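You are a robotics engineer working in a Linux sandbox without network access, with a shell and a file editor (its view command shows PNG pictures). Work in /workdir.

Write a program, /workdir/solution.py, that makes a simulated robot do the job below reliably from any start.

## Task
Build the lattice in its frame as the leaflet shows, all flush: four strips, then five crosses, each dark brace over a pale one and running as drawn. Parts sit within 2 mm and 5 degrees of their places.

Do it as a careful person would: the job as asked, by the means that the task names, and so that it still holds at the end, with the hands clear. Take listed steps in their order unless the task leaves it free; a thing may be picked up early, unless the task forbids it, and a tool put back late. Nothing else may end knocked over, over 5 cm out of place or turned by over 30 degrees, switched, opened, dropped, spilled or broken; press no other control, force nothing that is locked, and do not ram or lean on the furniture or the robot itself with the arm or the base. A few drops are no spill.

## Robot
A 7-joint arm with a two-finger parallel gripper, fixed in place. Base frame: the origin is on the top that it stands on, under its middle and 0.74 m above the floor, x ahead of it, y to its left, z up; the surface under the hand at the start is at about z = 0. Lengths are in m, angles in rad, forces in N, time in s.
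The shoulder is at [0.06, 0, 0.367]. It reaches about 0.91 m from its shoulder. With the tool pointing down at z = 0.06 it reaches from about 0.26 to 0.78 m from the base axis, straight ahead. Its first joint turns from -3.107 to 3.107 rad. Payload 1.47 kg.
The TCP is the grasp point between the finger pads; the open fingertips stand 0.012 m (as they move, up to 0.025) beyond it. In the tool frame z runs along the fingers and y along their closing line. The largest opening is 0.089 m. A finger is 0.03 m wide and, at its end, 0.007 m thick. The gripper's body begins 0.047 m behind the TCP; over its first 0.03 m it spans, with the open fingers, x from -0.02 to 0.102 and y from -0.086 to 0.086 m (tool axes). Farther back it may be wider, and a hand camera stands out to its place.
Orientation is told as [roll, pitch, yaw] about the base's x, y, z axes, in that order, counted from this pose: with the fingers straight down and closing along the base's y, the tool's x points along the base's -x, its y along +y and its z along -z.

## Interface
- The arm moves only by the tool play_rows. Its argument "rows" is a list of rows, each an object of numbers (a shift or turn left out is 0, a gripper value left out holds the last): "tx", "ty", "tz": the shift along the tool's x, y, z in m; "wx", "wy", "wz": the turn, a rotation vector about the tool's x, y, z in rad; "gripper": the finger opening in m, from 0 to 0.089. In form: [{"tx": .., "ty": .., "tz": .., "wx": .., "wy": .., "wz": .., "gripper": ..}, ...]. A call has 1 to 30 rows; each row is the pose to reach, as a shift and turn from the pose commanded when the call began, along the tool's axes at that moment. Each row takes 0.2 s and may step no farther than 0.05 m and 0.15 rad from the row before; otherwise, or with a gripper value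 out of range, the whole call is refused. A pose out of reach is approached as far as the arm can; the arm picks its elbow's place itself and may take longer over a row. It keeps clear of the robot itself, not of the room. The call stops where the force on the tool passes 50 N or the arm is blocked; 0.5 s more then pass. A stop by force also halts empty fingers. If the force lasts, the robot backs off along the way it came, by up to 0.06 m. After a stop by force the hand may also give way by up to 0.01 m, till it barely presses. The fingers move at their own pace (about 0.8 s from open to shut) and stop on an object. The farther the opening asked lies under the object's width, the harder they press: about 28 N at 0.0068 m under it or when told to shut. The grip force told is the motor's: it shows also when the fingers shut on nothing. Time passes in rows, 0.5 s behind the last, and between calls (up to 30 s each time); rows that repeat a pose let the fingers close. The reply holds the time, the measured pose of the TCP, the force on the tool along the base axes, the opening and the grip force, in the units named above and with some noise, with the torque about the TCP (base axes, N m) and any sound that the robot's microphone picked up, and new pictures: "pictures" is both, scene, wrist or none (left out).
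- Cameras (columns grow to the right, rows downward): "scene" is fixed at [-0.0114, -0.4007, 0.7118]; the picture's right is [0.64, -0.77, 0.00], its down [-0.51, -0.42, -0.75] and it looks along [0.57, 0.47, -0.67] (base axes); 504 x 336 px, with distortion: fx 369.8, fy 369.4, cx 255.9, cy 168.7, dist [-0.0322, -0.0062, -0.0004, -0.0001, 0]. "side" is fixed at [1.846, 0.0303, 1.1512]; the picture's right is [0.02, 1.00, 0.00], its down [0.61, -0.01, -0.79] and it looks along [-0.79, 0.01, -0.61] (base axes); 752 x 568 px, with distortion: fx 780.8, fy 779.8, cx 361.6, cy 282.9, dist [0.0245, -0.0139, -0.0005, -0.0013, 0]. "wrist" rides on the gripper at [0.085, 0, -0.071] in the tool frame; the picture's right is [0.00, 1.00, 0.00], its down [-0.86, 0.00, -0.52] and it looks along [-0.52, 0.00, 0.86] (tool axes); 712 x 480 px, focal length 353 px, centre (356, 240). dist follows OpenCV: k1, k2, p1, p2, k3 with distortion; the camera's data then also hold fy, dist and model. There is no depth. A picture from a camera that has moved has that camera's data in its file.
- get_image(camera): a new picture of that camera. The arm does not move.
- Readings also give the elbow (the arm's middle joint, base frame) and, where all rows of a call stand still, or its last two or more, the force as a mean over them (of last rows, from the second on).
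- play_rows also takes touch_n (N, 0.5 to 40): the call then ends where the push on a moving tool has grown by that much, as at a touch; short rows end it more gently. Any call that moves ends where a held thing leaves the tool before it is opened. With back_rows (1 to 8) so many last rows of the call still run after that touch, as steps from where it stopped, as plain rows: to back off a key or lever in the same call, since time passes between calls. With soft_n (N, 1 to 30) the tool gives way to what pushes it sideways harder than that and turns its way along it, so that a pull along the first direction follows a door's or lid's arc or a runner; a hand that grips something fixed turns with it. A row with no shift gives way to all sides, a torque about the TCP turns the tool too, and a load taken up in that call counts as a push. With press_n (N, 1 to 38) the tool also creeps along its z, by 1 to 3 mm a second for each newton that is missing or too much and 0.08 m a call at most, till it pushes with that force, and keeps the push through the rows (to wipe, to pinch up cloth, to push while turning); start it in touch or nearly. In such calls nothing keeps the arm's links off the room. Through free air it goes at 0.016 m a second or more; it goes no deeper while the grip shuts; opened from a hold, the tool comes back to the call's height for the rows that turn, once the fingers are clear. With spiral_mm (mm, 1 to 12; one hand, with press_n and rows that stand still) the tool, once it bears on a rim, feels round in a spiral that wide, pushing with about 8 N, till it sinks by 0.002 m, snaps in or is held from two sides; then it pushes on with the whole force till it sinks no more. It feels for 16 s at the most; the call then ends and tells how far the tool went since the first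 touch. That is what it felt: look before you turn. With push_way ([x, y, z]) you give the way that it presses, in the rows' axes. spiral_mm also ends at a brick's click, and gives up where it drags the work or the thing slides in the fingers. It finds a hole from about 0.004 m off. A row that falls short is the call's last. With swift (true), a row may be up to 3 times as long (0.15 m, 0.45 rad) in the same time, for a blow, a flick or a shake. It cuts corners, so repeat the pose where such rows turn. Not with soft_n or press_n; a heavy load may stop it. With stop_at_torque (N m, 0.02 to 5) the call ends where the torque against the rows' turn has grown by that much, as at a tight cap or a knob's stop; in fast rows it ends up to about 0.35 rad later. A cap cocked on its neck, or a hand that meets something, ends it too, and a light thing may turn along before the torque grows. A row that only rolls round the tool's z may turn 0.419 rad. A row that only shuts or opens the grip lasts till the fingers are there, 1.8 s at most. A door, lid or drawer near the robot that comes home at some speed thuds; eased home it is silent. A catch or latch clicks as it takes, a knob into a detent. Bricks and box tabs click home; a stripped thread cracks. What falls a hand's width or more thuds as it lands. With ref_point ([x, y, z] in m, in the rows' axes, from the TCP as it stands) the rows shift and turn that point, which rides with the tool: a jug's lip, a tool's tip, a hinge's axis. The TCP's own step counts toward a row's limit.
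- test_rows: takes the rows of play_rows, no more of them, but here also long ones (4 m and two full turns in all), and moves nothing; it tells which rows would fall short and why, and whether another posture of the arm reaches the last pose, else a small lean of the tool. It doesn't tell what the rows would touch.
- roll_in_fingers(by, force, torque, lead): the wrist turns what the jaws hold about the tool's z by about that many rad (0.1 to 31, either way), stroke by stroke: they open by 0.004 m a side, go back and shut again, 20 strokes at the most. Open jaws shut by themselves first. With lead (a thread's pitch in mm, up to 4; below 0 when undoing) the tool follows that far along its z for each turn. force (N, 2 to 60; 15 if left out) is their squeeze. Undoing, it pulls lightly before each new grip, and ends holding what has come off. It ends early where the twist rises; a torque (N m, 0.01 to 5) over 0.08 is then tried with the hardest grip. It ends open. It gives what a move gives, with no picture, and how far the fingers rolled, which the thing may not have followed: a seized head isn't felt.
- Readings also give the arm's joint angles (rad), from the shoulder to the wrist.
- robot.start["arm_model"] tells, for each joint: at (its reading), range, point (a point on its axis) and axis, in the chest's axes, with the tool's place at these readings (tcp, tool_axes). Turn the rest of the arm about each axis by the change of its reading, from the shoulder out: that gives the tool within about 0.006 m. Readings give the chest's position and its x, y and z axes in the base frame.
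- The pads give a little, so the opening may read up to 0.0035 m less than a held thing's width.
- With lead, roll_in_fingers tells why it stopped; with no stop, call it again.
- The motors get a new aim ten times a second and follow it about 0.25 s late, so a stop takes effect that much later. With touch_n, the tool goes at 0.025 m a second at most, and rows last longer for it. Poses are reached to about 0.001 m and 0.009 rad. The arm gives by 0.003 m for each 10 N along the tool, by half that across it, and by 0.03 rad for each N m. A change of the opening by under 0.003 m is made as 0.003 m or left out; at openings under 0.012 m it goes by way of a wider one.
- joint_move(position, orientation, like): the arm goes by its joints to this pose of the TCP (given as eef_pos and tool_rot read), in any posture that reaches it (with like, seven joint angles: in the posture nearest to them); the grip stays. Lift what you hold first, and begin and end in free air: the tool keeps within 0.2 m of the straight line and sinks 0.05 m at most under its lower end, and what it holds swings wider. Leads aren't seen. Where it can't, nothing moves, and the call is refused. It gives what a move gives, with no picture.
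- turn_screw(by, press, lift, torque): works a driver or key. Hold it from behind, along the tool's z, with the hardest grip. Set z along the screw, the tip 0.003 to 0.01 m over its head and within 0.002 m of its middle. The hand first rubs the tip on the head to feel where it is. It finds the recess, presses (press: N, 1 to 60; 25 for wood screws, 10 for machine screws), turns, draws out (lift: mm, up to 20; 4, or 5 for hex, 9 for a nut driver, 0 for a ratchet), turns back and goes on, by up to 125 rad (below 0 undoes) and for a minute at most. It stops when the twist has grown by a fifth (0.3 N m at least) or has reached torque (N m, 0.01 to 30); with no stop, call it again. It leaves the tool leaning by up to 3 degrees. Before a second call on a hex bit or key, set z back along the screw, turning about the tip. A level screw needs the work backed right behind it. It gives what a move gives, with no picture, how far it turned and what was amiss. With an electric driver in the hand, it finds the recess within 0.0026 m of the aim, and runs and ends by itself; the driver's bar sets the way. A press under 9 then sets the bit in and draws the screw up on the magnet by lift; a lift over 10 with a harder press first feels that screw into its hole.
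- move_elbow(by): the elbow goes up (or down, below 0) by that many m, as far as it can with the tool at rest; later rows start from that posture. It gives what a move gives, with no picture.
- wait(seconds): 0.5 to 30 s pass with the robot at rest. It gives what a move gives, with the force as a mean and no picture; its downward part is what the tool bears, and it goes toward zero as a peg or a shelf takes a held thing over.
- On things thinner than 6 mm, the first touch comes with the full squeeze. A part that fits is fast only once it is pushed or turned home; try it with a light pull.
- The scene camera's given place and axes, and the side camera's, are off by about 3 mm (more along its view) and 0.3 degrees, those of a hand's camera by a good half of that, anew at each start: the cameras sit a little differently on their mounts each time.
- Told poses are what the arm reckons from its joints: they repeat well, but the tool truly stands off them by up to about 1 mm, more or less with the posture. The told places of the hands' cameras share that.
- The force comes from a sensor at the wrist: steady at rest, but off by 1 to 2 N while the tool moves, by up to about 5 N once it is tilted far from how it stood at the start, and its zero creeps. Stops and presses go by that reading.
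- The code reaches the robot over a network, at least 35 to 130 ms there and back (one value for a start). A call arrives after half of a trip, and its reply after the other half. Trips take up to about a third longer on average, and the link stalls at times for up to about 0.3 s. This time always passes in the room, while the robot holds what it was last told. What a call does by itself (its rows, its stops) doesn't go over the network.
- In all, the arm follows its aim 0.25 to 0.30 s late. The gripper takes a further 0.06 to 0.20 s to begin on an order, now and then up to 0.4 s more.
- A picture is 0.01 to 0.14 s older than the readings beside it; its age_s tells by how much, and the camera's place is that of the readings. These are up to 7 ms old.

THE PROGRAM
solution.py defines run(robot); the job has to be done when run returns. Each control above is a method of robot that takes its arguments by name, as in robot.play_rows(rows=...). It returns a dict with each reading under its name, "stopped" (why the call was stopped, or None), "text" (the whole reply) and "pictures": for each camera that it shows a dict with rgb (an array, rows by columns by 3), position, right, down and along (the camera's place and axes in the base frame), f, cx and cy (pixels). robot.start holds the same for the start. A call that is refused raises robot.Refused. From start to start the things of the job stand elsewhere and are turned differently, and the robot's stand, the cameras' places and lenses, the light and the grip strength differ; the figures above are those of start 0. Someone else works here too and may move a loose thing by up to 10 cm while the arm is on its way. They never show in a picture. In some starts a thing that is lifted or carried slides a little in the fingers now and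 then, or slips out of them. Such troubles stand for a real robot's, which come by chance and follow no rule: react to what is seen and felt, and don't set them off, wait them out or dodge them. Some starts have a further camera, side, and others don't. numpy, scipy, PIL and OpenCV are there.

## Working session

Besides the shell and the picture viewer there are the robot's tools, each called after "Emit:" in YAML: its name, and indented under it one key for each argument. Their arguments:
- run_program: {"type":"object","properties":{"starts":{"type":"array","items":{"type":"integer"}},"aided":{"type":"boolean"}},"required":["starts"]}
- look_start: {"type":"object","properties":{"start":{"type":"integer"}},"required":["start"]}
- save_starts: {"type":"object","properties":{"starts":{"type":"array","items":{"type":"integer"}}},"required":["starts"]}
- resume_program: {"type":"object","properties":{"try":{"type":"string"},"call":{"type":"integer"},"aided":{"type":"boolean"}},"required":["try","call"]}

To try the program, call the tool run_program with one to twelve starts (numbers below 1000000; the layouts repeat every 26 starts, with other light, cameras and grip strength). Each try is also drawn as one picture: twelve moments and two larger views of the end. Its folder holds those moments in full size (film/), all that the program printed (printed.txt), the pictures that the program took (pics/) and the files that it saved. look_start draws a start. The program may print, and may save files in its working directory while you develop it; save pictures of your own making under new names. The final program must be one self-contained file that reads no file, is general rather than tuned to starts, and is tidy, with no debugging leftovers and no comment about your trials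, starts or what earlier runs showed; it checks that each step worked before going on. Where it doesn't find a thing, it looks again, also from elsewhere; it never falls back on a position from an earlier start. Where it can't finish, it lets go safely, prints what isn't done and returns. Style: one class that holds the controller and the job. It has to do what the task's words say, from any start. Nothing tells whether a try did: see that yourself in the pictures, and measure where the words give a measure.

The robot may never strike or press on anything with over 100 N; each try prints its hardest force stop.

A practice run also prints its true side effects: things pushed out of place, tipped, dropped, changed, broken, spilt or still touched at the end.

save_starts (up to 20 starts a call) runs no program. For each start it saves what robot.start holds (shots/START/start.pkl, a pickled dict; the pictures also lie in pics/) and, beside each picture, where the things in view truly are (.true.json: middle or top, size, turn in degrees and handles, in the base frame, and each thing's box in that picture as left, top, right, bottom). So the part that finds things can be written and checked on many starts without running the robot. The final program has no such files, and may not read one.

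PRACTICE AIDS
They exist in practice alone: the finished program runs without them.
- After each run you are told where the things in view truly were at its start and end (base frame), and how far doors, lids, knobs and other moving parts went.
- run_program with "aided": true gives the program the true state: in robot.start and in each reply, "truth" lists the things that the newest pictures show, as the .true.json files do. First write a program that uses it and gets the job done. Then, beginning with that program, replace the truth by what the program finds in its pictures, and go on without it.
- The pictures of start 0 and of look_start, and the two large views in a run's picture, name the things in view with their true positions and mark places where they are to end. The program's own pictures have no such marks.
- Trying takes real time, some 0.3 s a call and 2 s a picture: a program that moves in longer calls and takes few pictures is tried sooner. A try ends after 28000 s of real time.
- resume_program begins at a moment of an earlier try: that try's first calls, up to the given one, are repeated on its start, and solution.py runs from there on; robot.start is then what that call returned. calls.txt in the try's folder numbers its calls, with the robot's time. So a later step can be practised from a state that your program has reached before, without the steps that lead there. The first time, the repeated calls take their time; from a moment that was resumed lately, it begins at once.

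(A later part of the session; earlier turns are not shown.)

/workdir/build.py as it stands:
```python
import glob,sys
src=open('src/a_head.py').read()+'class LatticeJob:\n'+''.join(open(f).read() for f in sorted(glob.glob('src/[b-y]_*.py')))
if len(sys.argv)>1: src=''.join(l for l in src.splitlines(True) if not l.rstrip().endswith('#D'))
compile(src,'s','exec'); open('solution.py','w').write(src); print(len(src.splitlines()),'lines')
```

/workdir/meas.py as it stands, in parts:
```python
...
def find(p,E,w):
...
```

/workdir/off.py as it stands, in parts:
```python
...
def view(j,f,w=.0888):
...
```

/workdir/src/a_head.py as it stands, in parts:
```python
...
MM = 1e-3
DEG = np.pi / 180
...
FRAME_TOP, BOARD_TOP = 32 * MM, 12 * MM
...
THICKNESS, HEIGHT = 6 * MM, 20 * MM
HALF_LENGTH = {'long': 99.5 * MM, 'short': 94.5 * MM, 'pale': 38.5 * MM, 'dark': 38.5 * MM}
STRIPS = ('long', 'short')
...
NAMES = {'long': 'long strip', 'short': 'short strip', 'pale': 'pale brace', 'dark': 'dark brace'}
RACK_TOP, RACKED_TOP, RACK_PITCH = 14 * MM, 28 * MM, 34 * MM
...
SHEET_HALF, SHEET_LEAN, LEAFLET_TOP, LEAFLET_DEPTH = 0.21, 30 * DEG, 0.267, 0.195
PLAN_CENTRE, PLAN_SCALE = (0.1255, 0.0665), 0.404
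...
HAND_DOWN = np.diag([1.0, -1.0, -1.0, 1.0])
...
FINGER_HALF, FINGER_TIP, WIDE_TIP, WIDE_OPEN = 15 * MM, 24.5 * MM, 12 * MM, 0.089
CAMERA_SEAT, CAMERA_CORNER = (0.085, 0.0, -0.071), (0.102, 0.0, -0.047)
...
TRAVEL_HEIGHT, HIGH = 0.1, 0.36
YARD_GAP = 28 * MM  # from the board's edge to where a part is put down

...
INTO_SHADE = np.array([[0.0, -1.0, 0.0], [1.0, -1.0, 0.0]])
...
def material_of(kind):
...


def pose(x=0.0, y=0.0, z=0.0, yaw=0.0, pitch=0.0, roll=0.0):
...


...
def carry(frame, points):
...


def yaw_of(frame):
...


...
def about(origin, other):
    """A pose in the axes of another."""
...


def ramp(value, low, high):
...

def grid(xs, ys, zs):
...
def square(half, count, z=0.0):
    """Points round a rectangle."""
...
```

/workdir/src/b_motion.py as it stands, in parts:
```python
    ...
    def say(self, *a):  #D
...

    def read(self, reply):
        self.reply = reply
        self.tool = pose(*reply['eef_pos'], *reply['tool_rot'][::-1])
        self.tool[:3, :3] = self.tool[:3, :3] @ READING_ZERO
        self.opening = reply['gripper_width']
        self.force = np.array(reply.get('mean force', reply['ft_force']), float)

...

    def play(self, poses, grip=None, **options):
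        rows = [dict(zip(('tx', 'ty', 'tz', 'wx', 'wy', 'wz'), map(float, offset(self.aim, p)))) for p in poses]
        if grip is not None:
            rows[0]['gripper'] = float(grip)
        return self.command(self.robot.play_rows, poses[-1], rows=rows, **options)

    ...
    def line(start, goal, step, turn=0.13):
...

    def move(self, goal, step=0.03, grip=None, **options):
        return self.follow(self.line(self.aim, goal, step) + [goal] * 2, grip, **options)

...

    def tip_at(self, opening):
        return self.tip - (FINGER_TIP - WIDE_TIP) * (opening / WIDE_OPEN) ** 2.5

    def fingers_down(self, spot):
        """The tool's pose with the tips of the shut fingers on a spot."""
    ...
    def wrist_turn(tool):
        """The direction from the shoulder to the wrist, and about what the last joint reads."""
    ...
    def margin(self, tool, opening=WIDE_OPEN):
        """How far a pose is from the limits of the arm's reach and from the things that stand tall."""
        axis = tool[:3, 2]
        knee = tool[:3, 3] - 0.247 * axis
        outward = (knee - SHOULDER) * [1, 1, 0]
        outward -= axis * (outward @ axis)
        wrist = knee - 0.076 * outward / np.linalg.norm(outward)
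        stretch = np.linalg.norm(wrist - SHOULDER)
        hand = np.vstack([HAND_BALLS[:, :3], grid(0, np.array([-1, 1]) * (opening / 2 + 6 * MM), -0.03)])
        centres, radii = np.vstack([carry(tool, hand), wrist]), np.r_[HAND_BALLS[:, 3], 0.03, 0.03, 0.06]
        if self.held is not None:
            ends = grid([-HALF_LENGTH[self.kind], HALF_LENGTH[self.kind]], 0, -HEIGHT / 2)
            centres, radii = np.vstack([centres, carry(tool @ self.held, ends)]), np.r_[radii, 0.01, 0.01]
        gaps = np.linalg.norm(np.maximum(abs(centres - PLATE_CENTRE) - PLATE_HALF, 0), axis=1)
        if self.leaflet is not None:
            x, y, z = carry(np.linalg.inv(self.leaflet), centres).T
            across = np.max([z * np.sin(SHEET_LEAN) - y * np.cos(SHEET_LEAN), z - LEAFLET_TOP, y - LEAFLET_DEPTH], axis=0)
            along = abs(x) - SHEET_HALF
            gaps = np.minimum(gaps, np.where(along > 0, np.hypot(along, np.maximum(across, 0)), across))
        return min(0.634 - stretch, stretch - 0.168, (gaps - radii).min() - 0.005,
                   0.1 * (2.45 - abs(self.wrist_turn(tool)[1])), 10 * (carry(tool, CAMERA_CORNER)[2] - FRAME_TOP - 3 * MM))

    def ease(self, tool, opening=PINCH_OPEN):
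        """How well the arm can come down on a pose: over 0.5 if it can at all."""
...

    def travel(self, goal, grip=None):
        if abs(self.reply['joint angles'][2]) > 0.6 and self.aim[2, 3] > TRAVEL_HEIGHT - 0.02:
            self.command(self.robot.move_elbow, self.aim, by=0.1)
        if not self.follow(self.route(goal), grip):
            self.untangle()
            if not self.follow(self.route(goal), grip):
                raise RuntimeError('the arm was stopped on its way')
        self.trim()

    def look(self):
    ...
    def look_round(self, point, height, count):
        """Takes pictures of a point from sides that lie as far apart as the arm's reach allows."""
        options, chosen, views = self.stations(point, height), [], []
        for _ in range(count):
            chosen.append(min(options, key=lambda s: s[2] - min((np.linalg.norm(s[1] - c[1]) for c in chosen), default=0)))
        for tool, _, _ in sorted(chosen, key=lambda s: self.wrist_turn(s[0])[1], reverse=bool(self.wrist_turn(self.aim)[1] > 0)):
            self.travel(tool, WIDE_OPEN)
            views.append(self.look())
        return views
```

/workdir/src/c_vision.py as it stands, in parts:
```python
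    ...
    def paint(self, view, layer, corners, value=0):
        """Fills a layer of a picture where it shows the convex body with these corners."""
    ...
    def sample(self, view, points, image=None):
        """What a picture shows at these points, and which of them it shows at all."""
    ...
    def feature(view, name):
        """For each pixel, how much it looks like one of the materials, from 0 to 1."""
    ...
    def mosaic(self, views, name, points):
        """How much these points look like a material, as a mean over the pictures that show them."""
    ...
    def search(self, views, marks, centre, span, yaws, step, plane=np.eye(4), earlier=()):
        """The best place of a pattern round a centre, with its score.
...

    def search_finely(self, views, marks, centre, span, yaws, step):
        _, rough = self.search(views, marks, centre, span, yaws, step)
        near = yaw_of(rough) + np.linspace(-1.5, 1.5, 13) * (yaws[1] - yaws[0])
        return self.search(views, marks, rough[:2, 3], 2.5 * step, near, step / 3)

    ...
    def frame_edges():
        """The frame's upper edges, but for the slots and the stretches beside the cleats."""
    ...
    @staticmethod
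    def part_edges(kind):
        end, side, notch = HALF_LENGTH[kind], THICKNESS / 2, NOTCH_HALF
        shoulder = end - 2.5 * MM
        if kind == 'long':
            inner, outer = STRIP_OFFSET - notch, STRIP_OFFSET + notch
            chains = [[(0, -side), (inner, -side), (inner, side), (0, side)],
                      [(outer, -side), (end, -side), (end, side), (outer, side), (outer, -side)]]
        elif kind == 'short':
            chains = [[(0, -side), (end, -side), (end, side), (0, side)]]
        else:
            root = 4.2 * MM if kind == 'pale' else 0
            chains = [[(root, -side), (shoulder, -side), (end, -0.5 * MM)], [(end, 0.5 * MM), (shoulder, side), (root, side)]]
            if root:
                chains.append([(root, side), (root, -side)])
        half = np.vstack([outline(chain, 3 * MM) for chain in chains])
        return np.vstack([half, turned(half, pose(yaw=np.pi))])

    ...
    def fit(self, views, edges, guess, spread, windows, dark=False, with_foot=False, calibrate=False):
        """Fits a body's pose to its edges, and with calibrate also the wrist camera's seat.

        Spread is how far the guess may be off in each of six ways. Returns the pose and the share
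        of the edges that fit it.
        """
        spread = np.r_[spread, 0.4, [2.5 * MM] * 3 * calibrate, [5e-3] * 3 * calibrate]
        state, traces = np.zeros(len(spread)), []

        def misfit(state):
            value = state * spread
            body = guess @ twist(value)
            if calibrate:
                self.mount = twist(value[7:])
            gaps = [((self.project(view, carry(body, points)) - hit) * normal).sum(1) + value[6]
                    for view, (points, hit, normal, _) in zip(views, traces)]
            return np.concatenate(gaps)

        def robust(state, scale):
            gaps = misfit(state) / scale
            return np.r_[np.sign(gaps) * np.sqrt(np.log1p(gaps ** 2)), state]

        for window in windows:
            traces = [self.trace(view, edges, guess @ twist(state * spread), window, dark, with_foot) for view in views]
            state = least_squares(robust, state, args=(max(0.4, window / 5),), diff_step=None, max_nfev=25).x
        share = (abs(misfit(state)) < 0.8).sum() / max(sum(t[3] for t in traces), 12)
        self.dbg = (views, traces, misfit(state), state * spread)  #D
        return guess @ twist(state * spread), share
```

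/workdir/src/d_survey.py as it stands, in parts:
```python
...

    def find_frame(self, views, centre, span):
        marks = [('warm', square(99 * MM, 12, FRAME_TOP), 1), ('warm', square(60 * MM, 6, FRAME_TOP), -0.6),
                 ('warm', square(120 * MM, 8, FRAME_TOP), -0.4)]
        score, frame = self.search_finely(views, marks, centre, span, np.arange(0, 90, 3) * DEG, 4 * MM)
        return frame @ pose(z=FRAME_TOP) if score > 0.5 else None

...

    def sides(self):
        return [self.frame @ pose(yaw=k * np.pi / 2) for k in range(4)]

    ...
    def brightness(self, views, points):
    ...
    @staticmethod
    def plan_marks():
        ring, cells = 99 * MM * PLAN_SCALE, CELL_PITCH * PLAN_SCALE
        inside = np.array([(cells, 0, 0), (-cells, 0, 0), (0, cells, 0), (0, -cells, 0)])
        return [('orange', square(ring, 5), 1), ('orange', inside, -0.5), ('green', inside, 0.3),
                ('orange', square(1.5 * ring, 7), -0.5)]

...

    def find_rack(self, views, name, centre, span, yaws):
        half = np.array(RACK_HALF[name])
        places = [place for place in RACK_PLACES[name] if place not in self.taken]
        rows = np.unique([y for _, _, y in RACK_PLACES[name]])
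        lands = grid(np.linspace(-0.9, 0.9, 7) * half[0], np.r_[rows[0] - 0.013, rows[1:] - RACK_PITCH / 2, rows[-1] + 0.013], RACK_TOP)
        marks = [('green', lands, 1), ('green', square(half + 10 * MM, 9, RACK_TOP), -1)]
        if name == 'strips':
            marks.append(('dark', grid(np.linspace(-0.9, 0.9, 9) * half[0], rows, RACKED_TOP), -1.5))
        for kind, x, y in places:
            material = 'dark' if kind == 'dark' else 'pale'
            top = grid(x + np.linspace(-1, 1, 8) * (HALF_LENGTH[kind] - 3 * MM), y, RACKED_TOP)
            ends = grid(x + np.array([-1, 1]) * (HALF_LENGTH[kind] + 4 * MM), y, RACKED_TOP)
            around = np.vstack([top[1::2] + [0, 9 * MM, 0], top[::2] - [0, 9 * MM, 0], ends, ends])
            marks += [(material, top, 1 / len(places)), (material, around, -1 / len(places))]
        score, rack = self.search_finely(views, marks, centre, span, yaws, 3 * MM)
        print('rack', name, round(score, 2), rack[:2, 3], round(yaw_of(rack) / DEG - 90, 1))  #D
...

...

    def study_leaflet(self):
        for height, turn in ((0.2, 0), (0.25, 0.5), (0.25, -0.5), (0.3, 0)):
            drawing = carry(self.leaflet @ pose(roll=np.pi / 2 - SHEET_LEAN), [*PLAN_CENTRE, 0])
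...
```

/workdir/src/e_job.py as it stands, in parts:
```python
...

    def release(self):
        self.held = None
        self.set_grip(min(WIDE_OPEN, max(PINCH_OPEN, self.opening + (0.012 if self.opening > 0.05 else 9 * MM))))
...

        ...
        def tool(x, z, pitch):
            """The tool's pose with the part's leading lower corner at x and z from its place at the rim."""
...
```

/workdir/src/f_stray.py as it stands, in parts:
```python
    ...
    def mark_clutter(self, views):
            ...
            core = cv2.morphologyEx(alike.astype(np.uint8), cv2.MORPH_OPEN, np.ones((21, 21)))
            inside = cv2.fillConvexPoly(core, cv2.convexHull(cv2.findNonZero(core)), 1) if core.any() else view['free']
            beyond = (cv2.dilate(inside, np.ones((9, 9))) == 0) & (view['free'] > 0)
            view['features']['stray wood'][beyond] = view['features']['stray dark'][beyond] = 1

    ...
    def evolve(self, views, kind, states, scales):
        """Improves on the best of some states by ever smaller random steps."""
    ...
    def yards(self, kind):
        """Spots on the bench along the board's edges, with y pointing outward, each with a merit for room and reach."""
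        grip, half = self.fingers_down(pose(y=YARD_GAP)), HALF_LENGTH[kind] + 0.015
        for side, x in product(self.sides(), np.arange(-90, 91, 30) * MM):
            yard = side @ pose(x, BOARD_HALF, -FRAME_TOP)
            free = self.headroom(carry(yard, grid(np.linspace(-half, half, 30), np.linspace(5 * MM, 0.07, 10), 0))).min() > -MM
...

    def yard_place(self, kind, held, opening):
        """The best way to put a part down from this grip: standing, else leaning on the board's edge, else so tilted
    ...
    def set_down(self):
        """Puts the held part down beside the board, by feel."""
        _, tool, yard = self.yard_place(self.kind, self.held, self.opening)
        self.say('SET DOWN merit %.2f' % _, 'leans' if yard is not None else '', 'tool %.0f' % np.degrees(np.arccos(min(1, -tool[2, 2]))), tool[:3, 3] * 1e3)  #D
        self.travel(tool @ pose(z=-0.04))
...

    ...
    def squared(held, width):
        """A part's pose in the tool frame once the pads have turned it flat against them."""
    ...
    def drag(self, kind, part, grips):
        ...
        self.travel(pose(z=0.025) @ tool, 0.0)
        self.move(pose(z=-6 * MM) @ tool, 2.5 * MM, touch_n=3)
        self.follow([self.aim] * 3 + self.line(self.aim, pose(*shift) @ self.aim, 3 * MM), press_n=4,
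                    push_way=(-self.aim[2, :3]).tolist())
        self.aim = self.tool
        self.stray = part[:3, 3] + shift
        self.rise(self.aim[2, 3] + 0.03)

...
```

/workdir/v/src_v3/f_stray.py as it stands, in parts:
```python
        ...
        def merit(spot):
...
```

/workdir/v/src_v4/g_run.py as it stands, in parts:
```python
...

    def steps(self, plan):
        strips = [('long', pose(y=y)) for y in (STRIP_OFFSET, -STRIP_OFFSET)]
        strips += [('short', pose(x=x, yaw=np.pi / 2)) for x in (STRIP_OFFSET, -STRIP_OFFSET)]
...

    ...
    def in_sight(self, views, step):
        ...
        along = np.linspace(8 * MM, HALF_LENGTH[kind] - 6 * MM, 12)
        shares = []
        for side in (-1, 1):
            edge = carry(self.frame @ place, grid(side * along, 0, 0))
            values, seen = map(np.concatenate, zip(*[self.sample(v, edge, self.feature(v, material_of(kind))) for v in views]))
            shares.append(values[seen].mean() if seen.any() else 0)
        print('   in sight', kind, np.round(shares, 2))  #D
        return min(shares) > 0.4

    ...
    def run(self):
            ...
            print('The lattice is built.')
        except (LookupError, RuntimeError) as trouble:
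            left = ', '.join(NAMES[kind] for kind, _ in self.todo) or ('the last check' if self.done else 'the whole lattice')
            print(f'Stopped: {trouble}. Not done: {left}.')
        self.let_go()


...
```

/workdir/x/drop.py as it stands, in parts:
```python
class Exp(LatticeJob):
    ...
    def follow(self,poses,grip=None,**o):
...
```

```bash
cd /workdir; sed -n "285,345p" runs/029_start2/log.txt | grep -v "out of reach" | cut -c1-150 | head -36; grep -h "DRAG" runs/02[5-9]*/log.txt | wc -l;  grep -c "DRAG" runs/029*/log.txt
```

```text
rack braces 1.72 [0.7  0.22] 38.2
[508 957s]    truly [586. 203.   9.] 133.0 47 [0.0, 0.018]
   stray dark [587.06 203.07   4.71] [ 90.16  -1.69 134.52] scores [26.92 26.89 25.81 25.66] share 0.96
[508 957s] DRAG [-67.31  68.45   0.  ] merit 0.22
[511 965s] stop stopped in row 9: the force on the tool changed by as much a [1.1 0.4 1. ] [587.9 203.7  42.1] []
[525 992s]    truly [583. 207.   8.] 133.0 50 [-0.001, 0.017]
   stray dark [585.05 205.91   4.35] [ 87.95   0.8  132.43] scores [27.76 27.77 26.14 26.21] share 0.97
rack braces 1.73 [0.7  0.22] 38.2
[537 1009s]    truly [583. 207.   8.] 133.0 50 [-0.001, 0.017]
   stray dark [584.79 206.94   3.47] [ 90.1   -0.44 133.48] scores [28.13 27.14 27.09 27.85] share 0.97
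[537 1009s] DRAG [-66.05  69.66   0.  ] merit 0.20
[540 1017s] stop stopped in row 9: the force on the tool changed by as much a [1.5 1.  1.3] [584.5 207.6  41.3] []
[554 1044s]    truly [579. 213.   3.] 133.0 90 [0.0, 0.006]
   stray dark [578.79 212.92   3.04] [ 90.02   0.38 133.58] scores [30.09 30.06 27.74 27.53] share 0.99
rack braces 1.74 [0.7  0.22] 38.2
[566 1061s]    truly [579. 213.   3.] 133.0 90 [0.0, 0.006]
   stray dark [578.9  212.56   2.95] [ 89.72  -0.04 133.92] scores [30.56 30.54 28.15 28.2 ] share 0.98
[566 1061s] DRAG [-66.59  69.15   0.  ] merit 0.23
[569 1070s] stop stopped in row 13: the force on the tool changed by as much  [0.8 0.  0.3] [578.3 213.4  30. ] []
[583 1096s]    truly [532. 267.   3.] 134.0 90 [0.0, 0.006]
   stray dark [532.37 266.83   2.99] [ 89.88   0.28 134.17] scores [32.62 30.21 30.11 32.57] share 0.98
[583 1096s] DRAG [11.63  2.94  0.  ] merit 0.93
[587 1110s] stop stopped in row 13: the force on the tool changed by as much  [ 0.  -0.1  0.4] [531.8 266.6  30.3] []
[600 1130s]    truly [540. 269.   3.] 134.0 90 [0.0, 0.006]
   stray dark [540.52 268.26   3.07] [ 90.19   0.15 133.79] scores [32.14 32.11 29.61 29.63] share 0.98
[600 1130s] ANYHOW [ 13.19  20.84 -10.07] lean 0 opening 30.0 bite 5.5
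[604 1143s] stop stopped in row 15: the force on the tool changed by as much  [-0.3  0.4  0.8] [531.2 277.6  28.8] []
[604 1143s]    short by 4.9
[605 1145s] DRAG [-8.3   8.66  0.  ] merit 0.94
[607 1150s] stop stopped in row 13: the force on the tool changed by as much  [0.2 0.6 0.4] [540.4 268.   30.3] []
10
runs/029_start10/log.txt:0
runs/029_start13/log.txt:0
runs/029_start2/log.txt:8
runs/029_start21/log.txt:1
runs/029_start9/log.txt:0
```

```bash
cd /workdir; sed -n "483,487p" runs/029_start2/calls.txt | cut -c1-330; cat > solution.py <<'E'
import numpy as np
from scipy.spatial.transform import Rotation
def run(robot):
    r=robot.start
    R=Rotation.from_euler('xyz',r['tool_rot']).as_matrix()@np.diag([-1.,1,-1])
    s=R.T@np.array([-60.35e-3,74.65e-3,0])/33
    rows=[dict(tx=0.)]*3+[dict(tx=float(s[0]*k),ty=float(s[1]*k),tz=float(s[2]*k)) for k in range(1,18)]
    print(r['eef_pos'],r['ft_force'])
    o=robot.play_rows(rows=rows,press_n=4,push_way=(-R[2]).tolist(),touch_n=14)
    print(o['text'][:700])
E
```

```text
483 917.8 s play_rows
484 921.1 s play_rows
485 922.7 s play_rows
486 925.1 s play_rows
487 925.2 s get_image
```

Emit:
resume_program:
  try: "runs/029_start2"
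  call: 483

```text
start 2: the program ran to its end; ended at 921 s after 1 calls; force stops 1, the hardest at 50 N; side effects: lat walnut2 is still touched; picture: runs/030_start2/film.png
truly, at the start (base frame, m): long lattice strip middle [0.369, -0.126, 0.018], turned 122.0 degrees; long lattice strip middle [0.34, -0.144, 0.018], turned 122.0 degrees; short lattice strip middle [0.311, -0.162, 0.018], turned 122.0 degrees; short lattice strip middle [0.282, -0.179, 0.018], turned 122.0 degrees; pale brace middle [0.679, 0.134, 0.018], turned 128.0 degrees; pale brace middle [0.706, 0.155, 0.018], turned 128.0 degrees; pale brace middle [0.733, 0.176, 0.018], turned 128.0 degrees; pale brace middle [0.76, 0.197, 0.018], turned 128.0 degrees; pale brace middle [0.786, 0.218, 0.018], turned 128.0 degrees; dark brace middle [0.611, 0.22, 0.018], turned 128.0 degrees; dark brace middle [0.638, 0.241, 0.018], turned 128.0 degrees; dark brace middle [0.665, 0.262, 0.018], turned 128.0 degrees; dark brace middle [0.692, 0.283, 0.018], turned 128.0 degrees; dark brace middle [0.718, 0.304, 0.018], turned 128.0 degrees; strip rack middle [0.326, -0.153, 0.007], turned 32.0 degrees
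truly, at the end (base frame, m): long lattice strip middle [0.469, 0.125, 0.022], turned -135.0 degrees; long lattice strip middle [0.513, 0.081, 0.022], turned -135.0 degrees; short lattice strip middle [0.513, 0.124, 0.022], turned 135.0 degrees; short lattice strip middle [0.47, 0.081, 0.022], turned 135.0 degrees; pale brace middle [0.492, 0.015, 0.022], turned -90.0 degrees; pale brace middle [0.404, 0.103, 0.022], turned -180.0 degrees; pale brace middle [0.492, 0.103, 0.022], turned 180.0 degrees; pale brace middle [0.579, 0.103, 0.022], turned 0.0 degrees; pale brace middle [0.492, 0.19, 0.022], turned 90.0 degrees; dark brace middle [0.492, 0.015, 0.022], turned 180.0 degrees; dark brace middle [0.584, 0.201, 0.01], turned 135.0 degrees; dark brace middle [0.665, 0.263, 0.018], turned 128.0 degrees; dark brace middle [0.692, 0.284, 0.018], turned 128.0 degrees; dark brace middle [0.719, 0.305, 0.018], turned 128.0 degrees; brace rack middle [0.699, 0.22, 0.007], turned 38.0 degrees; leaflet middle [0.3, 0.317, 0.133], turned 49.0 degrees
[0.59, 0.2015, 0.0425] [1.6, 0.4, 1.6]
time_s: 921.1
eef_pos: [0.5764, 0.2223, 0.0433]
tool_rot: [-0.009, -0.002, 2.255]
ft_force: [-0.5, 2.3, 3.2]
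ft_torque: [0.0, 0.02, -0.01]
gripper_width: 0.0
grasp_force: 19.5
joint angles: [-2.047, -1.0, 2.36, 1.765, 0.969, 0.805, 0.707]
elbow: [0.215, 0.2199, 0.494]
joints allow a turn about the tool's z of: [2.443, -4.189]
chest position: [-0.0001, 0.0001, 0.367]
chest axes: [[1.0, 0.0, 0.0001], [0.0, 1.0, 0.0], [-0.0001, 0.0, 1.0]]
stops so far: 1, the hardest at 50 N
stopped in row 13: the force on the tool passed its limit at 50 N (the readings are from after the stop); the commanded pose is now the measured one
```

```bash
cd /workdir; cat > solution.py <<'E'
import numpy as np
from scipy.spatial.transform import Rotation
def run(robot):
    r=robot.start
    R=Rotation.from_euler('xyz',r['tool_rot']).as_matrix()@np.diag([-1.,1,-1])
    s=R.T@np.array([-60.35e-3,74.65e-3,0])/33
    out=[]
    for k in range(14):
        rows=[dict(tx=0.)]*3 if k==0 else [dict(tx=float(s[0]),ty=float(s[1]),tz=float(s[2]))]
        o=robot.play_rows(rows=rows,press_n=4,push_way=(-R[2]).tolist())
        out.append((o['time_s'],o['eef_pos'],o['ft_force']))
        if np.hypot(*o['ft_force'][:2])>8 or o['stopped']: break
    print('\n'.join(map(str,out)))
E
```

```text
(no output)
```

Emit:
resume_program:
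  try: "runs/029_start2"
  call: 483

```text
start 2: the program ran to its end; ended at 929 s after 14 calls; force stops 0; side effects: lat walnut2 is still touched; picture: runs/031_start2/film.png
truly, at the start (base frame, m): long lattice strip middle [0.369, -0.126, 0.018], turned 122.0 degrees; long lattice strip middle [0.34, -0.144, 0.018], turned 122.0 degrees; short lattice strip middle [0.311, -0.162, 0.018], turned 122.0 degrees; short lattice strip middle [0.282, -0.179, 0.018], turned 122.0 degrees; pale brace middle [0.679, 0.134, 0.018], turned 128.0 degrees; pale brace middle [0.706, 0.155, 0.018], turned 128.0 degrees; pale brace middle [0.733, 0.176, 0.018], turned 128.0 degrees; pale brace middle [0.76, 0.197, 0.018], turned 128.0 degrees; pale brace middle [0.786, 0.218, 0.018], turned 128.0 degrees; dark brace middle [0.611, 0.22, 0.018], turned 128.0 degrees; dark brace middle [0.638, 0.241, 0.018], turned 128.0 degrees; dark brace middle [0.665, 0.262, 0.018], turned 128.0 degrees; dark brace middle [0.692, 0.283, 0.018], turned 128.0 degrees; dark brace middle [0.718, 0.304, 0.018], turned 128.0 degrees; strip rack middle [0.326, -0.153, 0.007], turned 32.0 degrees
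truly, at the end (base frame, m): long lattice strip middle [0.469, 0.125, 0.022], turned -135.0 degrees; long lattice strip middle [0.513, 0.081, 0.022], turned -135.0 degrees; short lattice strip middle [0.513, 0.124, 0.022], turned 135.0 degrees; short lattice strip middle [0.47, 0.081, 0.022], turned 135.0 degrees; pale brace middle [0.492, 0.015, 0.022], turned -90.0 degrees; pale brace middle [0.404, 0.103, 0.022], turned -180.0 degrees; pale brace middle [0.492, 0.103, 0.022], turned 180.0 degrees; pale brace middle [0.579, 0.103, 0.022], turned 0.0 degrees; pale brace middle [0.492, 0.19, 0.022], turned 90.0 degrees; dark brace middle [0.492, 0.015, 0.022], turned 180.0 degrees; dark brace middle [0.582, 0.201, 0.01], turned 135.0 degrees; dark brace middle [0.666, 0.263, 0.018], turned 128.0 degrees; dark brace middle [0.692, 0.284, 0.018], turned 128.0 degrees; dark brace middle [0.719, 0.305, 0.018], turned 128.0 degrees; brace rack middle [0.7, 0.22, 0.007], turned 38.0 degrees; leaflet middle [0.3, 0.317, 0.133], turned 49.0 degrees
(919.1, [0.5906, 0.2022, 0.0418], [1.8, 1.8, 2.9])
(920.0, [0.5896, 0.2038, 0.0415], [2.1, 0.9, 3.1])
(920.8, [0.5883, 0.2055, 0.0421], [3.2, 1.1, 3.3])
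(921.6, [0.5874, 0.2078, 0.042], [3.8, 1.2, 3.8])
(922.4, [0.5858, 0.2101, 0.0424], [4.6, 1.1, 4.4])
(923.1, [0.5829, 0.2127, 0.0419], [3.3, 1.1, 3.3])
(923.9, [0.5818, 0.2148, 0.042], [4.3, 1.4, 4.2])
(924.7, [0.5791, 0.2175, 0.0415], [3.5, 1.5, 3.8])
(925.5, [0.578, 0.2193, 0.0418], [4.1, 1.2, 4.0])
(926.3, [0.575, 0.2224, 0.0417], [3.0, 1.6, 4.0])
(927.1, [0.5743, 0.2243, 0.042], [4.3, 1.2, 4.5])
(927.9, [0.5712, 0.2281, 0.0426], [0.7, 3.0, 7.1])
(928.7, [0.5703, 0.2272, 0.0429], [3.3, 0.0, 5.7])
(929.5, [0.5683, 0.2286, 0.0431], [3.3, -1.1, 4.3])
```

```bash
cd /workdir; python3 - <<'E'
def sub(f,a,b,n=1):
    s=open(f).read(); assert s.count(a)==n,(f,a,s.count(a)); open(f,'w').write(s.replace(a,b))
f='src/f_stray.py'
sub(f,'''        self.move(pose(z=-6 * MM) @ tool, 2.5 * MM, touch_n=3)
        self.follow([self.aim] * 3 + self.line(self.aim, pose(*shift) @ self.aim, 3 * MM), press_n=4,
                    push_way=(-self.aim[2, :3]).tolist())
        self.aim = self.tool
        self.stray = part[:3, 3] + shift
''','''        rest, down = self.force, (-tool[2, :3]).tolist()
        self.move(pose(z=-6 * MM) @ tool, 2.5 * MM, touch_n=3)
        for step in [self.aim] * 2 + self.line(self.aim, pose(*shift) @ self.aim, 3 * MM):
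            if not self.play([step], press_n=4, push_way=down) or np.linalg.norm((self.force - rest)[:2]) > 10:
                break
        self.aim = self.tool
        self.stray = part[:3, 3] + shift / 2
''')
sub(f,"        _, tool, yard = self.yard_place(self.kind, self.held, self.opening)\n        self.say('SET DOWN merit %.2f' % _, 'leans'","        _, tool, yard = self.yard_place(self.kind, self.held, self.opening)\n        self.say('SET DOWN merit %.2f' % _, 'leans'")
E
python3 build.py final; awk 'length>125{print FILENAME": "FNR": "length}' solution.py | wc -l;  awk 'length>120' solution.py | wc -l; python3 -m pyflakes solution.py 2>&1 | head; grep -n "print\|dbg\|say(\|truth\|pickle" solution.py | cut -c1-150; awk 'length>120{print FNR": "$0}' solution.py
```

```text
1381 lines
14
29
python3.13: No module named pyflakes
1329:                print(f'Trouble with a {NAMES[kind]}: {trouble}.')
1373:            print('The lattice is built.')
1376:            print(f'Stopped: {trouble}. Not done: {left}.')
253:             across = np.max([z * np.sin(SHEET_LEAN) - y * np.cos(SHEET_LEAN), z - LEAFLET_TOP, y - LEAFLET_DEPTH], axis=0)
257:                    0.1 * (2.45 - abs(self.wrist_turn(tool)[1])), 10 * (carry(tool, CAMERA_CORNER)[2] - FRAME_TOP - 3 * MM))
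333:             chosen.append(min(options, key=lambda s: s[2] - min((np.linalg.norm(s[1] - c[1]) for c in chosen), default=0)))
334:         for tool, _, _ in sorted(chosen, key=lambda s: self.wrist_turn(s[0])[1], reverse=bool(self.wrist_turn(self.aim)[1] > 0)):
356:                     corners = [(x, side * (opening / 2 + y * MM), tip + z * MM) for y, z in piece for x in (-0.017, 0.017)]
399:                 'wood': lambda: np.maximum(ramp(abs(warm - 0.02), 0.12, 0.07) * ramp(cool, -0.05, -0.11) * ramp(green, 45, 70),
472:             chains = [[(root, -side), (shoulder, -side), (end, -0.5 * MM)], [(end, 0.5 * MM), (shoulder, side), (root, side)]]
494:             groups.append((edges[:, :3] - [0, 0, HEIGHT], foot, walled & (abs(edges[:, 0]) > abs(edges[:, 0]).max() - 3 * MM), INTO_SHADE))
506:             slope = np.linalg.norm(np.maximum(-4 * gaussian_filter1d(profile, 2.5, axis=1, order=1) @ keys.T, 0), axis=2)
615:         shade = np.array([[self.brightness([view], carry(sheet @ drawing, PLAN_SCALE * carry(pose(*cell, yaw=way), band)))
627:         lands = grid(np.linspace(-0.9, 0.9, 7) * half[0], np.r_[rows[0] - 0.013, rows[1:] - RACK_PITCH / 2, rows[-1] + 0.013], RACK_TOP)
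698:         for height, turn, aside in ((0.2, 90, 0.07), (0.2, 0, -0.07), (0.2, -90, 0.07), (0.13, -45, -0.05), (0.13, 45, 0.05)):
700:             self.travel(max((tool @ pose(y=aside), tool @ pose(y=-aside), tool), key=lambda t: min(self.margin(t), 0.01)))
758:                  (material, grid(ends * (half - 1.5 * MM), 0, z), 0.3), (material, grid(ends * (half + MM), 0, z), -0.3)]
759:         score, rough = self.search([view], marks, near[:2, 3], 8 * MM, yaw_of(near) + np.arange(-4, 5) * MM / half, 0.7 * MM)
761:         fits = [self.fit([view], edges, rough @ pose(along, 0, z, swing / half), [1.5 * MM, MM, 0.2 * MM, 0, 0, 0.02], (6, 3, 2, 2), dark)
764:         part, share = max(fits, key=lambda fit: fit[1] + 0.5 * self.fit([view], tips, fit[0], np.zeros(6), (2,), dark)[1])
841:                 self.jaw = self.jaw @ pose(y=0.6 * (miss[1] - miss[0] * miss[5]), yaw=0.6 * miss[5] * (self.kind in STRIPS))
851:         frame, share = self.fit([view], self.frame_edges(), self.frame, [2 * MM, 2 * MM, MM, 2e-3, 2e-3, 0.01], (6, 3, 2))
869:             return carry(about(goal, self.tool @ self.held), grid([half, -half], 0, -HEIGHT)) - grid([half, -half], 0, 0)
971:                     self.paint(view, unknown, carry(top, np.vstack([square(np.add(half, (2 * MM, MM)), 2, z) for z in (0, foot)])))
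980:             marks = np.maximum(2 * self.feature(view, material) - 1, -ramp(view['rgb'][..., 1], 30, 50) if material == 'dark' else -1)
1053:         states = np.array([self.evolve(views, kind, rough[None] + [0, 0, 0, roll, 0, 0], np.geomspace(2.5 * MM, 0.2 * MM, 18))
1131:             free = self.headroom(carry(yard, grid(np.linspace(-half, half, 30), np.linspace(5 * MM, 0.07, 10), 0))).min() > -MM
1186:         tool = max((tool, tool @ pose(yaw=np.pi)), key=lambda way: 100 * (self.ease(way, opening) > 0.5) + self.yard_place(
1224:                 options.append((free - length * (4 * free - 1) * 2 + 0.3 * inward - 5 * snag + 0.05 * self.random.random(), length * way))
1246:         top, share = self.fit(views, self.part_edges(kind), guess, [2 * MM, 1.5 * MM, 2 * MM, 0, 2 * MM / half, MM / half],
1340:             values, seen = map(np.concatenate, zip(*[self.sample(v, edge, self.feature(v, material_of(kind))) for v in views]))
1375:             left = ', '.join(NAMES[kind] for kind, _ in self.todo) or ('the last check' if self.done else 'the whole lattice')
```

```bash
cd /workdir; cat > tidy1.py <<'E'
import glob
def sub(a,b):
    hits=[f for f in glob.glob('src/*.py') if a in open(f).read()]
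    assert len(hits)==1 and open(hits[0]).read().count(a)==1,(a,hits)
    s=open(hits[0]).read(); open(hits[0],'w').write(s.replace(a,b))
sub('''            across = np.max([z * np.sin(SHEET_LEAN) - y * np.cos(SHEET_LEAN), z - LEAFLET_TOP, y - LEAFLET_DEPTH], axis=0)
''','''            before = z * np.sin(SHEET_LEAN) - y * np.cos(SHEET_LEAN)
            across = np.max([before, z - LEAFLET_TOP, y - LEAFLET_DEPTH], axis=0)
''')
sub('''        return min(0.634 - stretch, stretch - 0.168, (gaps - radii).min() - 0.005,
                   0.1 * (2.45 - abs(self.wrist_turn(tool)[1])), 10 * (carry(tool, CAMERA_CORNER)[2] - FRAME_TOP - 3 * MM))
''','''        turn_left = 2.45 - abs(self.wrist_turn(tool)[1])
        camera_room = carry(tool, CAMERA_CORNER)[2] - FRAME_TOP - 3 * MM
        return min(0.634 - stretch, stretch - 0.168, (gaps - radii).min() - 0.005, 0.1 * turn_left, 10 * camera_room)
''')
sub('''        for _ in range(count):
            chosen.append(min(options, key=lambda s: s[2] - min((np.linalg.norm(s[1] - c[1]) for c in chosen), default=0)))
        for tool, _, _ in sorted(chosen, key=lambda s: self.wrist_turn(s[0])[1], reverse=bool(self.wrist_turn(self.aim)[1] > 0)):
            self.travel(tool, WIDE_OPEN)
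''','''
        def cost(station):
            return station[2] - min((np.linalg.norm(station[1] - other[1]) for other in chosen), default=0)

        for _ in range(count):
            chosen.append(min(options, key=cost))
        chosen.sort(key=lambda station: self.wrist_turn(station[0])[1], reverse=bool(self.wrist_turn(self.aim)[1] > 0))
        for tool, _, _ in chosen:
            self.travel(tool, WIDE_OPEN)
''')
sub('''                    corners = [(x, side * (opening / 2 + y * MM), tip + z * MM) for y, z in piece for x in (-0.017, 0.017)]
''','''                    corners = [(x, side * (opening / 2 + y * MM), tip + z * MM)
                               for y, z in piece for x in (-0.017, 0.017)]
''')
sub('''                'wood': lambda: np.maximum(ramp(abs(warm - 0.02), 0.12, 0.07) * ramp(cool, -0.05, -0.11) * ramp(green, 45, 70),
                                           ramp(abs(warm - 0.02), 0.16, 0.11) * ramp(green, 203, 218)),
''','''                'wood': lambda: np.maximum(
                    ramp(abs(warm - 0.02), 0.12, 0.07) * ramp(cool, -0.05, -0.11) * ramp(green, 45, 70),
                    ramp(abs(warm - 0.02), 0.16, 0.11) * ramp(green, 203, 218)),
''')
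sub('''            chains = [[(root, -side), (shoulder, -side), (end, -0.5 * MM)], [(end, 0.5 * MM), (shoulder, side), (root, side)]]
''','''            chains = [[(root, -side), (shoulder, -side), (end, -0.5 * MM)],
                      [(end, 0.5 * MM), (shoulder, side), (root, side)]]
''')
sub('''            groups.append((edges[:, :3] - [0, 0, HEIGHT], foot, walled & (abs(edges[:, 0]) > abs(edges[:, 0]).max() - 3 * MM), INTO_SHADE))
''','''            at_ends = abs(edges[:, 0]) > abs(edges[:, 0]).max() - 3 * MM
            groups.append((edges[:, :3] - [0, 0, HEIGHT], foot, walled & at_ends, INTO_SHADE))
''')
sub('''            slope = np.linalg.norm(np.maximum(-4 * gaussian_filter1d(profile, 2.5, axis=1, order=1) @ keys.T, 0), axis=2)
''','''            change = -4 * gaussian_filter1d(profile, 2.5, axis=1, order=1)
            slope = np.linalg.norm(np.maximum(change @ keys.T, 0), axis=2)
''')
sub('''        shade = np.array([[self.brightness([view], carry(sheet @ drawing, PLAN_SCALE * carry(pose(*cell, yaw=way), band)))
                           for way in (np.pi / 4, -np.pi / 4)] for cell in cells])
''','''        bands = [[PLAN_SCALE * carry(pose(*cell, yaw=way), band) for way in (np.pi / 4, -np.pi / 4)] for cell in cells]
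        shade = np.array([[self.brightness([view], carry(sheet @ drawing, one)) for one in pair] for pair in bands])
''')
sub('''        lands = grid(np.linspace(-0.9, 0.9, 7) * half[0], np.r_[rows[0] - 0.013, rows[1:] - RACK_PITCH / 2, rows[-1] + 0.013], RACK_TOP)
''','''        between = np.r_[rows[0] - 0.013, rows[1:] - RACK_PITCH / 2, rows[-1] + 0.013]
        lands = grid(np.linspace(-0.9, 0.9, 7) * half[0], between, RACK_TOP)
''')
sub('''        for height, turn, aside in ((0.2, 90, 0.07), (0.2, 0, -0.07), (0.2, -90, 0.07), (0.13, -45, -0.05), (0.13, 45, 0.05)):
            tool = pose(*self.frame[:2, 3], height, bearing + turn * DEG) @ HAND_DOWN
            self.travel(max((tool @ pose(y=aside), tool @ pose(y=-aside), tool), key=lambda t: min(self.margin(t), 0.01)))
            views.append(self.look())
''','''        for height, turn, aside in CLOSE_LOOKS:
            tool = pose(*self.frame[:2, 3], height, bearing + turn * DEG) @ HAND_DOWN
            self.travel(max((tool @ pose(y=y) for y in (aside, -aside, 0)), key=lambda t: min(self.margin(t), 0.01)))
            views.append(self.look())
''')
sub('''YARD_GAP = 28 * MM''','''CLOSE_LOOKS = (  # at the frame: height, turn in degrees and shift to the side
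    (0.2, 90, 0.07), (0.2, 0, -0.07), (0.2, -90, 0.07), (0.13, -45, -0.05), (0.13, 45, 0.05))
YARD_GAP = 28 * MM''')
sub('''                 (material, grid(ends * (half - 1.5 * MM), 0, z), 0.3), (material, grid(ends * (half + MM), 0, z), -0.3)]
        score, rough = self.search([view], marks, near[:2, 3], 8 * MM, yaw_of(near) + np.arange(-4, 5) * MM / half, 0.7 * MM)
        edges, dark = self.part_edges(kind), kind == 'dark'
        fits = [self.fit([view], edges, rough @ pose(along, 0, z, swing / half), [1.5 * MM, MM, 0.2 * MM, 0, 0, 0.02], (6, 3, 2, 2), dark)
                for along, swing in product((0, -3.5 * MM, 3.5 * MM), (0, -0.8 * MM, 0.8 * MM))]
        tips = edges[abs(edges[:, 3]) > 0.5]
        part, share = max(fits, key=lambda fit: fit[1] + 0.5 * self.fit([view], tips, fit[0], np.zeros(6), (2,), dark)[1])
''','''                 (material, grid(ends * (half - 1.5 * MM), 0, z), 0.3),
                 (material, grid(ends * (half + MM), 0, z), -0.3)]
        yaws = yaw_of(near) + np.arange(-4, 5) * MM / half
        score, rough = self.search([view], marks, near[:2, 3], 8 * MM, yaws, 0.7 * MM)
        edges, dark, spread = self.part_edges(kind), kind == 'dark', [1.5 * MM, MM, 0.2 * MM, 0, 0, 0.02]
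        fits = [self.fit([view], edges, rough @ pose(along, 0, z, swing / half), spread, (6, 3, 2, 2), dark)
                for along, swing in product((0, -3.5 * MM, 3.5 * MM), (0, -0.8 * MM, 0.8 * MM))]
        tips = edges[abs(edges[:, 3]) > 0.5]
        merits = [share + 0.5 * self.fit([view], tips, part, np.zeros(6), (2,), dark)[1] for part, share in fits]
        part, share = fits[np.argmax(merits)]
''')
sub('''                self.jaw = self.jaw @ pose(y=0.6 * (miss[1] - miss[0] * miss[5]), yaw=0.6 * miss[5] * (self.kind in STRIPS))
''','''                aside, turn = miss[1] - miss[0] * miss[5], miss[5] * (self.kind in STRIPS)
                self.jaw = self.jaw @ pose(y=0.6 * aside, yaw=0.6 * turn)
''')
sub('''        frame, share = self.fit([view], self.frame_edges(), self.frame, [2 * MM, 2 * MM, MM, 2e-3, 2e-3, 0.01], (6, 3, 2))
''','''        spread = [2 * MM, 2 * MM, MM, 2e-3, 2e-3, 0.01]
        frame, share = self.fit([view], self.frame_edges(), self.frame, spread, (6, 3, 2))
''')
sub('''            return carry(about(goal, self.tool @ self.held), grid([half, -half], 0, -HEIGHT)) - grid([half, -half], 0, 0)
''','''            ends = grid([half, -half], 0, 0)
            return carry(about(goal, self.tool @ self.held), ends - [0, 0, HEIGHT]) - ends
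''')
sub('''                    self.paint(view, unknown, carry(top, np.vstack([square(np.add(half, (2 * MM, MM)), 2, z) for z in (0, foot)])))
''','''                    corners = np.vstack([square(np.add(half, (2 * MM, MM)), 2, z) for z in (0, foot)])
                    self.paint(view, unknown, carry(top, corners))
''')
sub('''            marks = np.maximum(2 * self.feature(view, material) - 1, -ramp(view['rgb'][..., 1], 30, 50) if material == 'dark' else -1)
''','''            least = -ramp(view['rgb'][..., 1], 30, 50) if material == 'dark' else -1  # deep shade may hide a dark part
            marks = np.maximum(2 * self.feature(view, material) - 1, least)
''')
sub('''        states = np.array([self.evolve(views, kind, rough[None] + [0, 0, 0, roll, 0, 0], np.geomspace(2.5 * MM, 0.2 * MM, 18))
                           for roll in (0, np.pi / 2)])
''','''        fine = np.geomspace(2.5 * MM, 0.2 * MM, 18)
        states = np.array([self.evolve(views, kind, rough[None] + [0, 0, 0, roll, 0, 0], fine)
                           for roll in (0, np.pi / 2)])
''')
sub('''        grip, half = self.fingers_down(pose(y=YARD_GAP)), HALF_LENGTH[kind] + 0.015
''','''        grip, half = self.fingers_down(pose(y=YARD_GAP)), HALF_LENGTH[kind] + 0.015
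        room = grid(np.linspace(-half, half, 30), np.linspace(5 * MM, 0.07, 10), 0)
''')
sub("carry(yard, grid(np.linspace(-half, half, 30), np.linspace(5 * MM, 0.07, 10), 0))","carry(yard, room)")
sub('''        tool = max((tool, tool @ pose(yaw=np.pi)), key=lambda way: 100 * (self.ease(way, opening) > 0.5) + self.yard_place(
            kind, self.squared(about(way, part), opening - 9 * MM), opening - 9 * MM)[0])
''','''        def merit(way):
            width = opening - 9 * MM
            held = self.squared(about(way, part), width)
            return 100 * (self.ease(way, opening) > 0.5) + self.yard_place(kind, held, width)[0]

        tool = max((tool, tool @ pose(yaw=np.pi)), key=merit)
''')
sub('''                options.append((free - length * (4 * free - 1) * 2 + 0.3 * inward - 5 * snag + 0.05 * self.random.random(), length * way))
''','''                merit = (1 - 6 * length if free else 2 * length) + 0.3 * inward - 5 * snag
                options.append((merit + 0.05 * self.random.random(), length * way))
''')
sub('''        top, share = self.fit(views, self.part_edges(kind), guess, [2 * MM, 1.5 * MM, 2 * MM, 0, 2 * MM / half, MM / half],
                              (4, 3, 2, 2), dark=kind == 'dark')
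''','''        spread = [2 * MM, 1.5 * MM, 2 * MM, 0, 2 * MM / half, MM / half]
        top, share = self.fit(views, self.part_edges(kind), guess, spread, (4, 3, 2, 2), dark=kind == 'dark')
''')
sub('''        shares = []
        for side in (-1, 1):
            edge = carry(self.frame @ place, grid(side * along, 0, 0))
            values, seen = map(np.concatenate, zip(*[self.sample(v, edge, self.feature(v, material_of(kind))) for v in views]))
            shares.append(values[seen].mean() if seen.any() else 0)
''','''        shares = [self.mosaic(views, material_of(kind), carry(self.frame @ place, grid(side * along, 0, 0))).mean()
                  for side in (-1, 1)]
''')
sub('''        except (LookupError, RuntimeError) as trouble:
            left = ', '.join(NAMES[kind] for kind, _ in self.todo) or ('the last check' if self.done else 'the whole lattice')
            print(f'Stopped: {trouble}. Not done: {left}.')
''','''        except (LookupError, RuntimeError, ValueError) as trouble:
            left = [NAMES[kind] for kind, _ in self.todo] or ['the last check' if self.done else 'the whole lattice']
            print(f'Stopped: {trouble}. Not done: {", ".join(left)}.')
''')
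sub('''            inside = cv2.fillConvexPoly(core, cv2.convexHull(cv2.findNonZero(core)), 1) if core.any() else view['free']
''','''            inside = cv2.fillConvexPoly(core, cv2.convexHull(cv2.findNonZero(core)), 1) if core.any() else view['free']
''')
sub("args=(max(0.4, window / 5),), diff_step=None, max_nfev=25)","args=(max(0.4, window / 5),), max_nfev=25)")
# docstrings
for head,doc in [
 ("    def read(self, reply):\n","Takes over the readings of a reply."),
 ("    def play(self, poses, grip=None, **options):\n","Plays poses as one call's rows. Returns whether the last was reached."),
 ("    def move(self, goal, step=0.03, grip=None, **options):\n","Goes straight to a pose and settles there. Returns whether it was reached."),
 ("    def tip_at(self, opening):\n","How far the fingertips reach beyond the TCP at an opening."),
 ("    def travel(self, goal, grip=None):\n","Goes to a pose by a clear way, with the elbow up."),
 ("    def find_frame(self, views, centre, span):\n","The frame's rough pose, or None."),
 ("    def sides(self):\n","The frame's pose in each of its four quarter turns."),
 ("    def plan_marks():\n","The pattern of the frame in the leaflet's drawing from above."),
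 ("    def find_rack(self, views, name, centre, span, yaws):\n","The pose of a rack with the parts that it still holds, or None."),
 ("    def study_leaflet(self):\n","Reads the plan from close by, from other sides if need be."),
 ("    def part_edges(kind):\n","The edges of a part's upper face."),
 ("    def release(self):\n","Opens the fingers just clear of the part and draws them up."),
 ("    def steps(self, plan):\n","The leaflet's steps in their order: long strips, short strips, pale braces, dark braces."),
 ("    def search_finely(self, views, marks, centre, span, yaws, step):\n","Searches, then searches again in finer steps round the find."),
]: sub(head,head+'        """'+doc+'"""\n')
E
python3 tidy1.py && python3 build.py final;  awk 'length>120{print FNR": "$0}' solution.py; sed -n '138,165p' solution.py; tail -25 solution.py
```

```text
1422 lines
    return np.c_[carry(frame, edges[:, :3]), edges[:, 3:] @ frame[:3, :3].T]


class LatticeJob:
    """The controller and the job. A step that fails raises RuntimeError."""

    def __init__(self, robot):
        self.robot = robot
        self.mount = np.eye(4)              # the wrist camera's true seat, from its told one
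        self.gain = np.ones(3, np.float32)  # its colour balance
        self.tip = FINGER_TIP               # how far the shut fingers reach beyond the TCP
        self.jaw = np.eye(4)                # the middle between the pads, in the tool frame
        self.frame = self.leaflet = None
        self.first_views = []               # the bench before anything was moved
        self.racks = {}
        self.taken = set()                  # the racks' places that are empty
        self.todo, self.done = [], []       # the steps: each a kind of part with its place in the frame
        self.held = None                    # the held part's pose in the tool frame
        self.kind, self.by_ends = None, False
        self.stray = None                   # where the part in work last was, once it is out of its rack
        self.random = np.random.default_rng(0)
        self.read(robot.start)
        self.aim = self.tool

    # ------------------------------------------------------------------ moving

    def read(self, reply):
        """Takes over the readings of a reply."""
        with suppress(RuntimeError):
            if self.held is not None:
                self.back_off()
        with suppress(RuntimeError):
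            self.aim = self.tool
            if self.held is not None:
                self.move(pose(z=-self.aim[2, 3]) @ self.aim, 5 * MM, touch_n=4)
                self.release()
            self.rise(0.2)

    def run(self):
        try:
            self.todo = self.steps(self.survey())
            while self.todo:
                self.build()
            self.inspect()
            print('The lattice is built.')
        except (LookupError, RuntimeError, ValueError) as trouble:
            left = [NAMES[kind] for kind, _ in self.todo] or ['the last check' if self.done else 'the whole lattice']
            print(f'Stopped: {trouble}. Not done: {", ".join(left)}.')
        self.let_go()


def run(robot):
    LatticeJob(robot).run()
```

```bash
cd /workdir; python3 - <<'E'
import ast,re
s=open('solution.py').read(); t=ast.parse(s)
names=[n.id for n in ast.walk(t) if isinstance(n,ast.Name) and isinstance(n.ctx,ast.Load)]+[n.attr for n in ast.walk(t) if isinstance(n,ast.Attribute) and isinstance(n.ctx,ast.Load)]
for n in ast.walk(t):
    if isinstance(n,ast.FunctionDef):
        if n.name not in names and n.name not in('__init__',): print('unused def',n.name)
        loads={m.id for m in ast.walk(n) if isinstance(m,ast.Name) and isinstance(m.ctx,ast.Load)}
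        for m in ast.walk(n):
            if isinstance(m,ast.Name) and isinstance(m.ctx,ast.Store) and m.id not in loads and m.id!='_': print('unused local',n.name,m.id)
        for a in n.args.args:
            if a.arg not in loads and a.arg!='self': print('unused arg',n.name,a.arg)
for n in t.body:
    if isinstance(n,ast.Assign):
        for m in ast.walk(n):
            if isinstance(m,ast.Name) and isinstance(m.ctx,ast.Store) and m.id not in names: print('unused const',m.id)
    if isinstance(n,(ast.Import,ast.ImportFrom)):
        for a in n.names:
            if (a.asname or a.name) not in names: print('unused import',a.name)
for n in ast.walk(t):
    if isinstance(n,ast.Attribute) and isinstance(n.ctx,ast.Store) and n.attr not in names: print('unused attr',n.attr)
print(re.findall(r'\n\n\n+    ',s).__len__(),'double blanks in class', len(re.findall(r' +\n',s)),'trailing')
E
md5sum solution.py
```

```text
0 double blanks in class 0 trailing
2f802bee004ae79283c8c4b3b6dd5b35  solution.py
```

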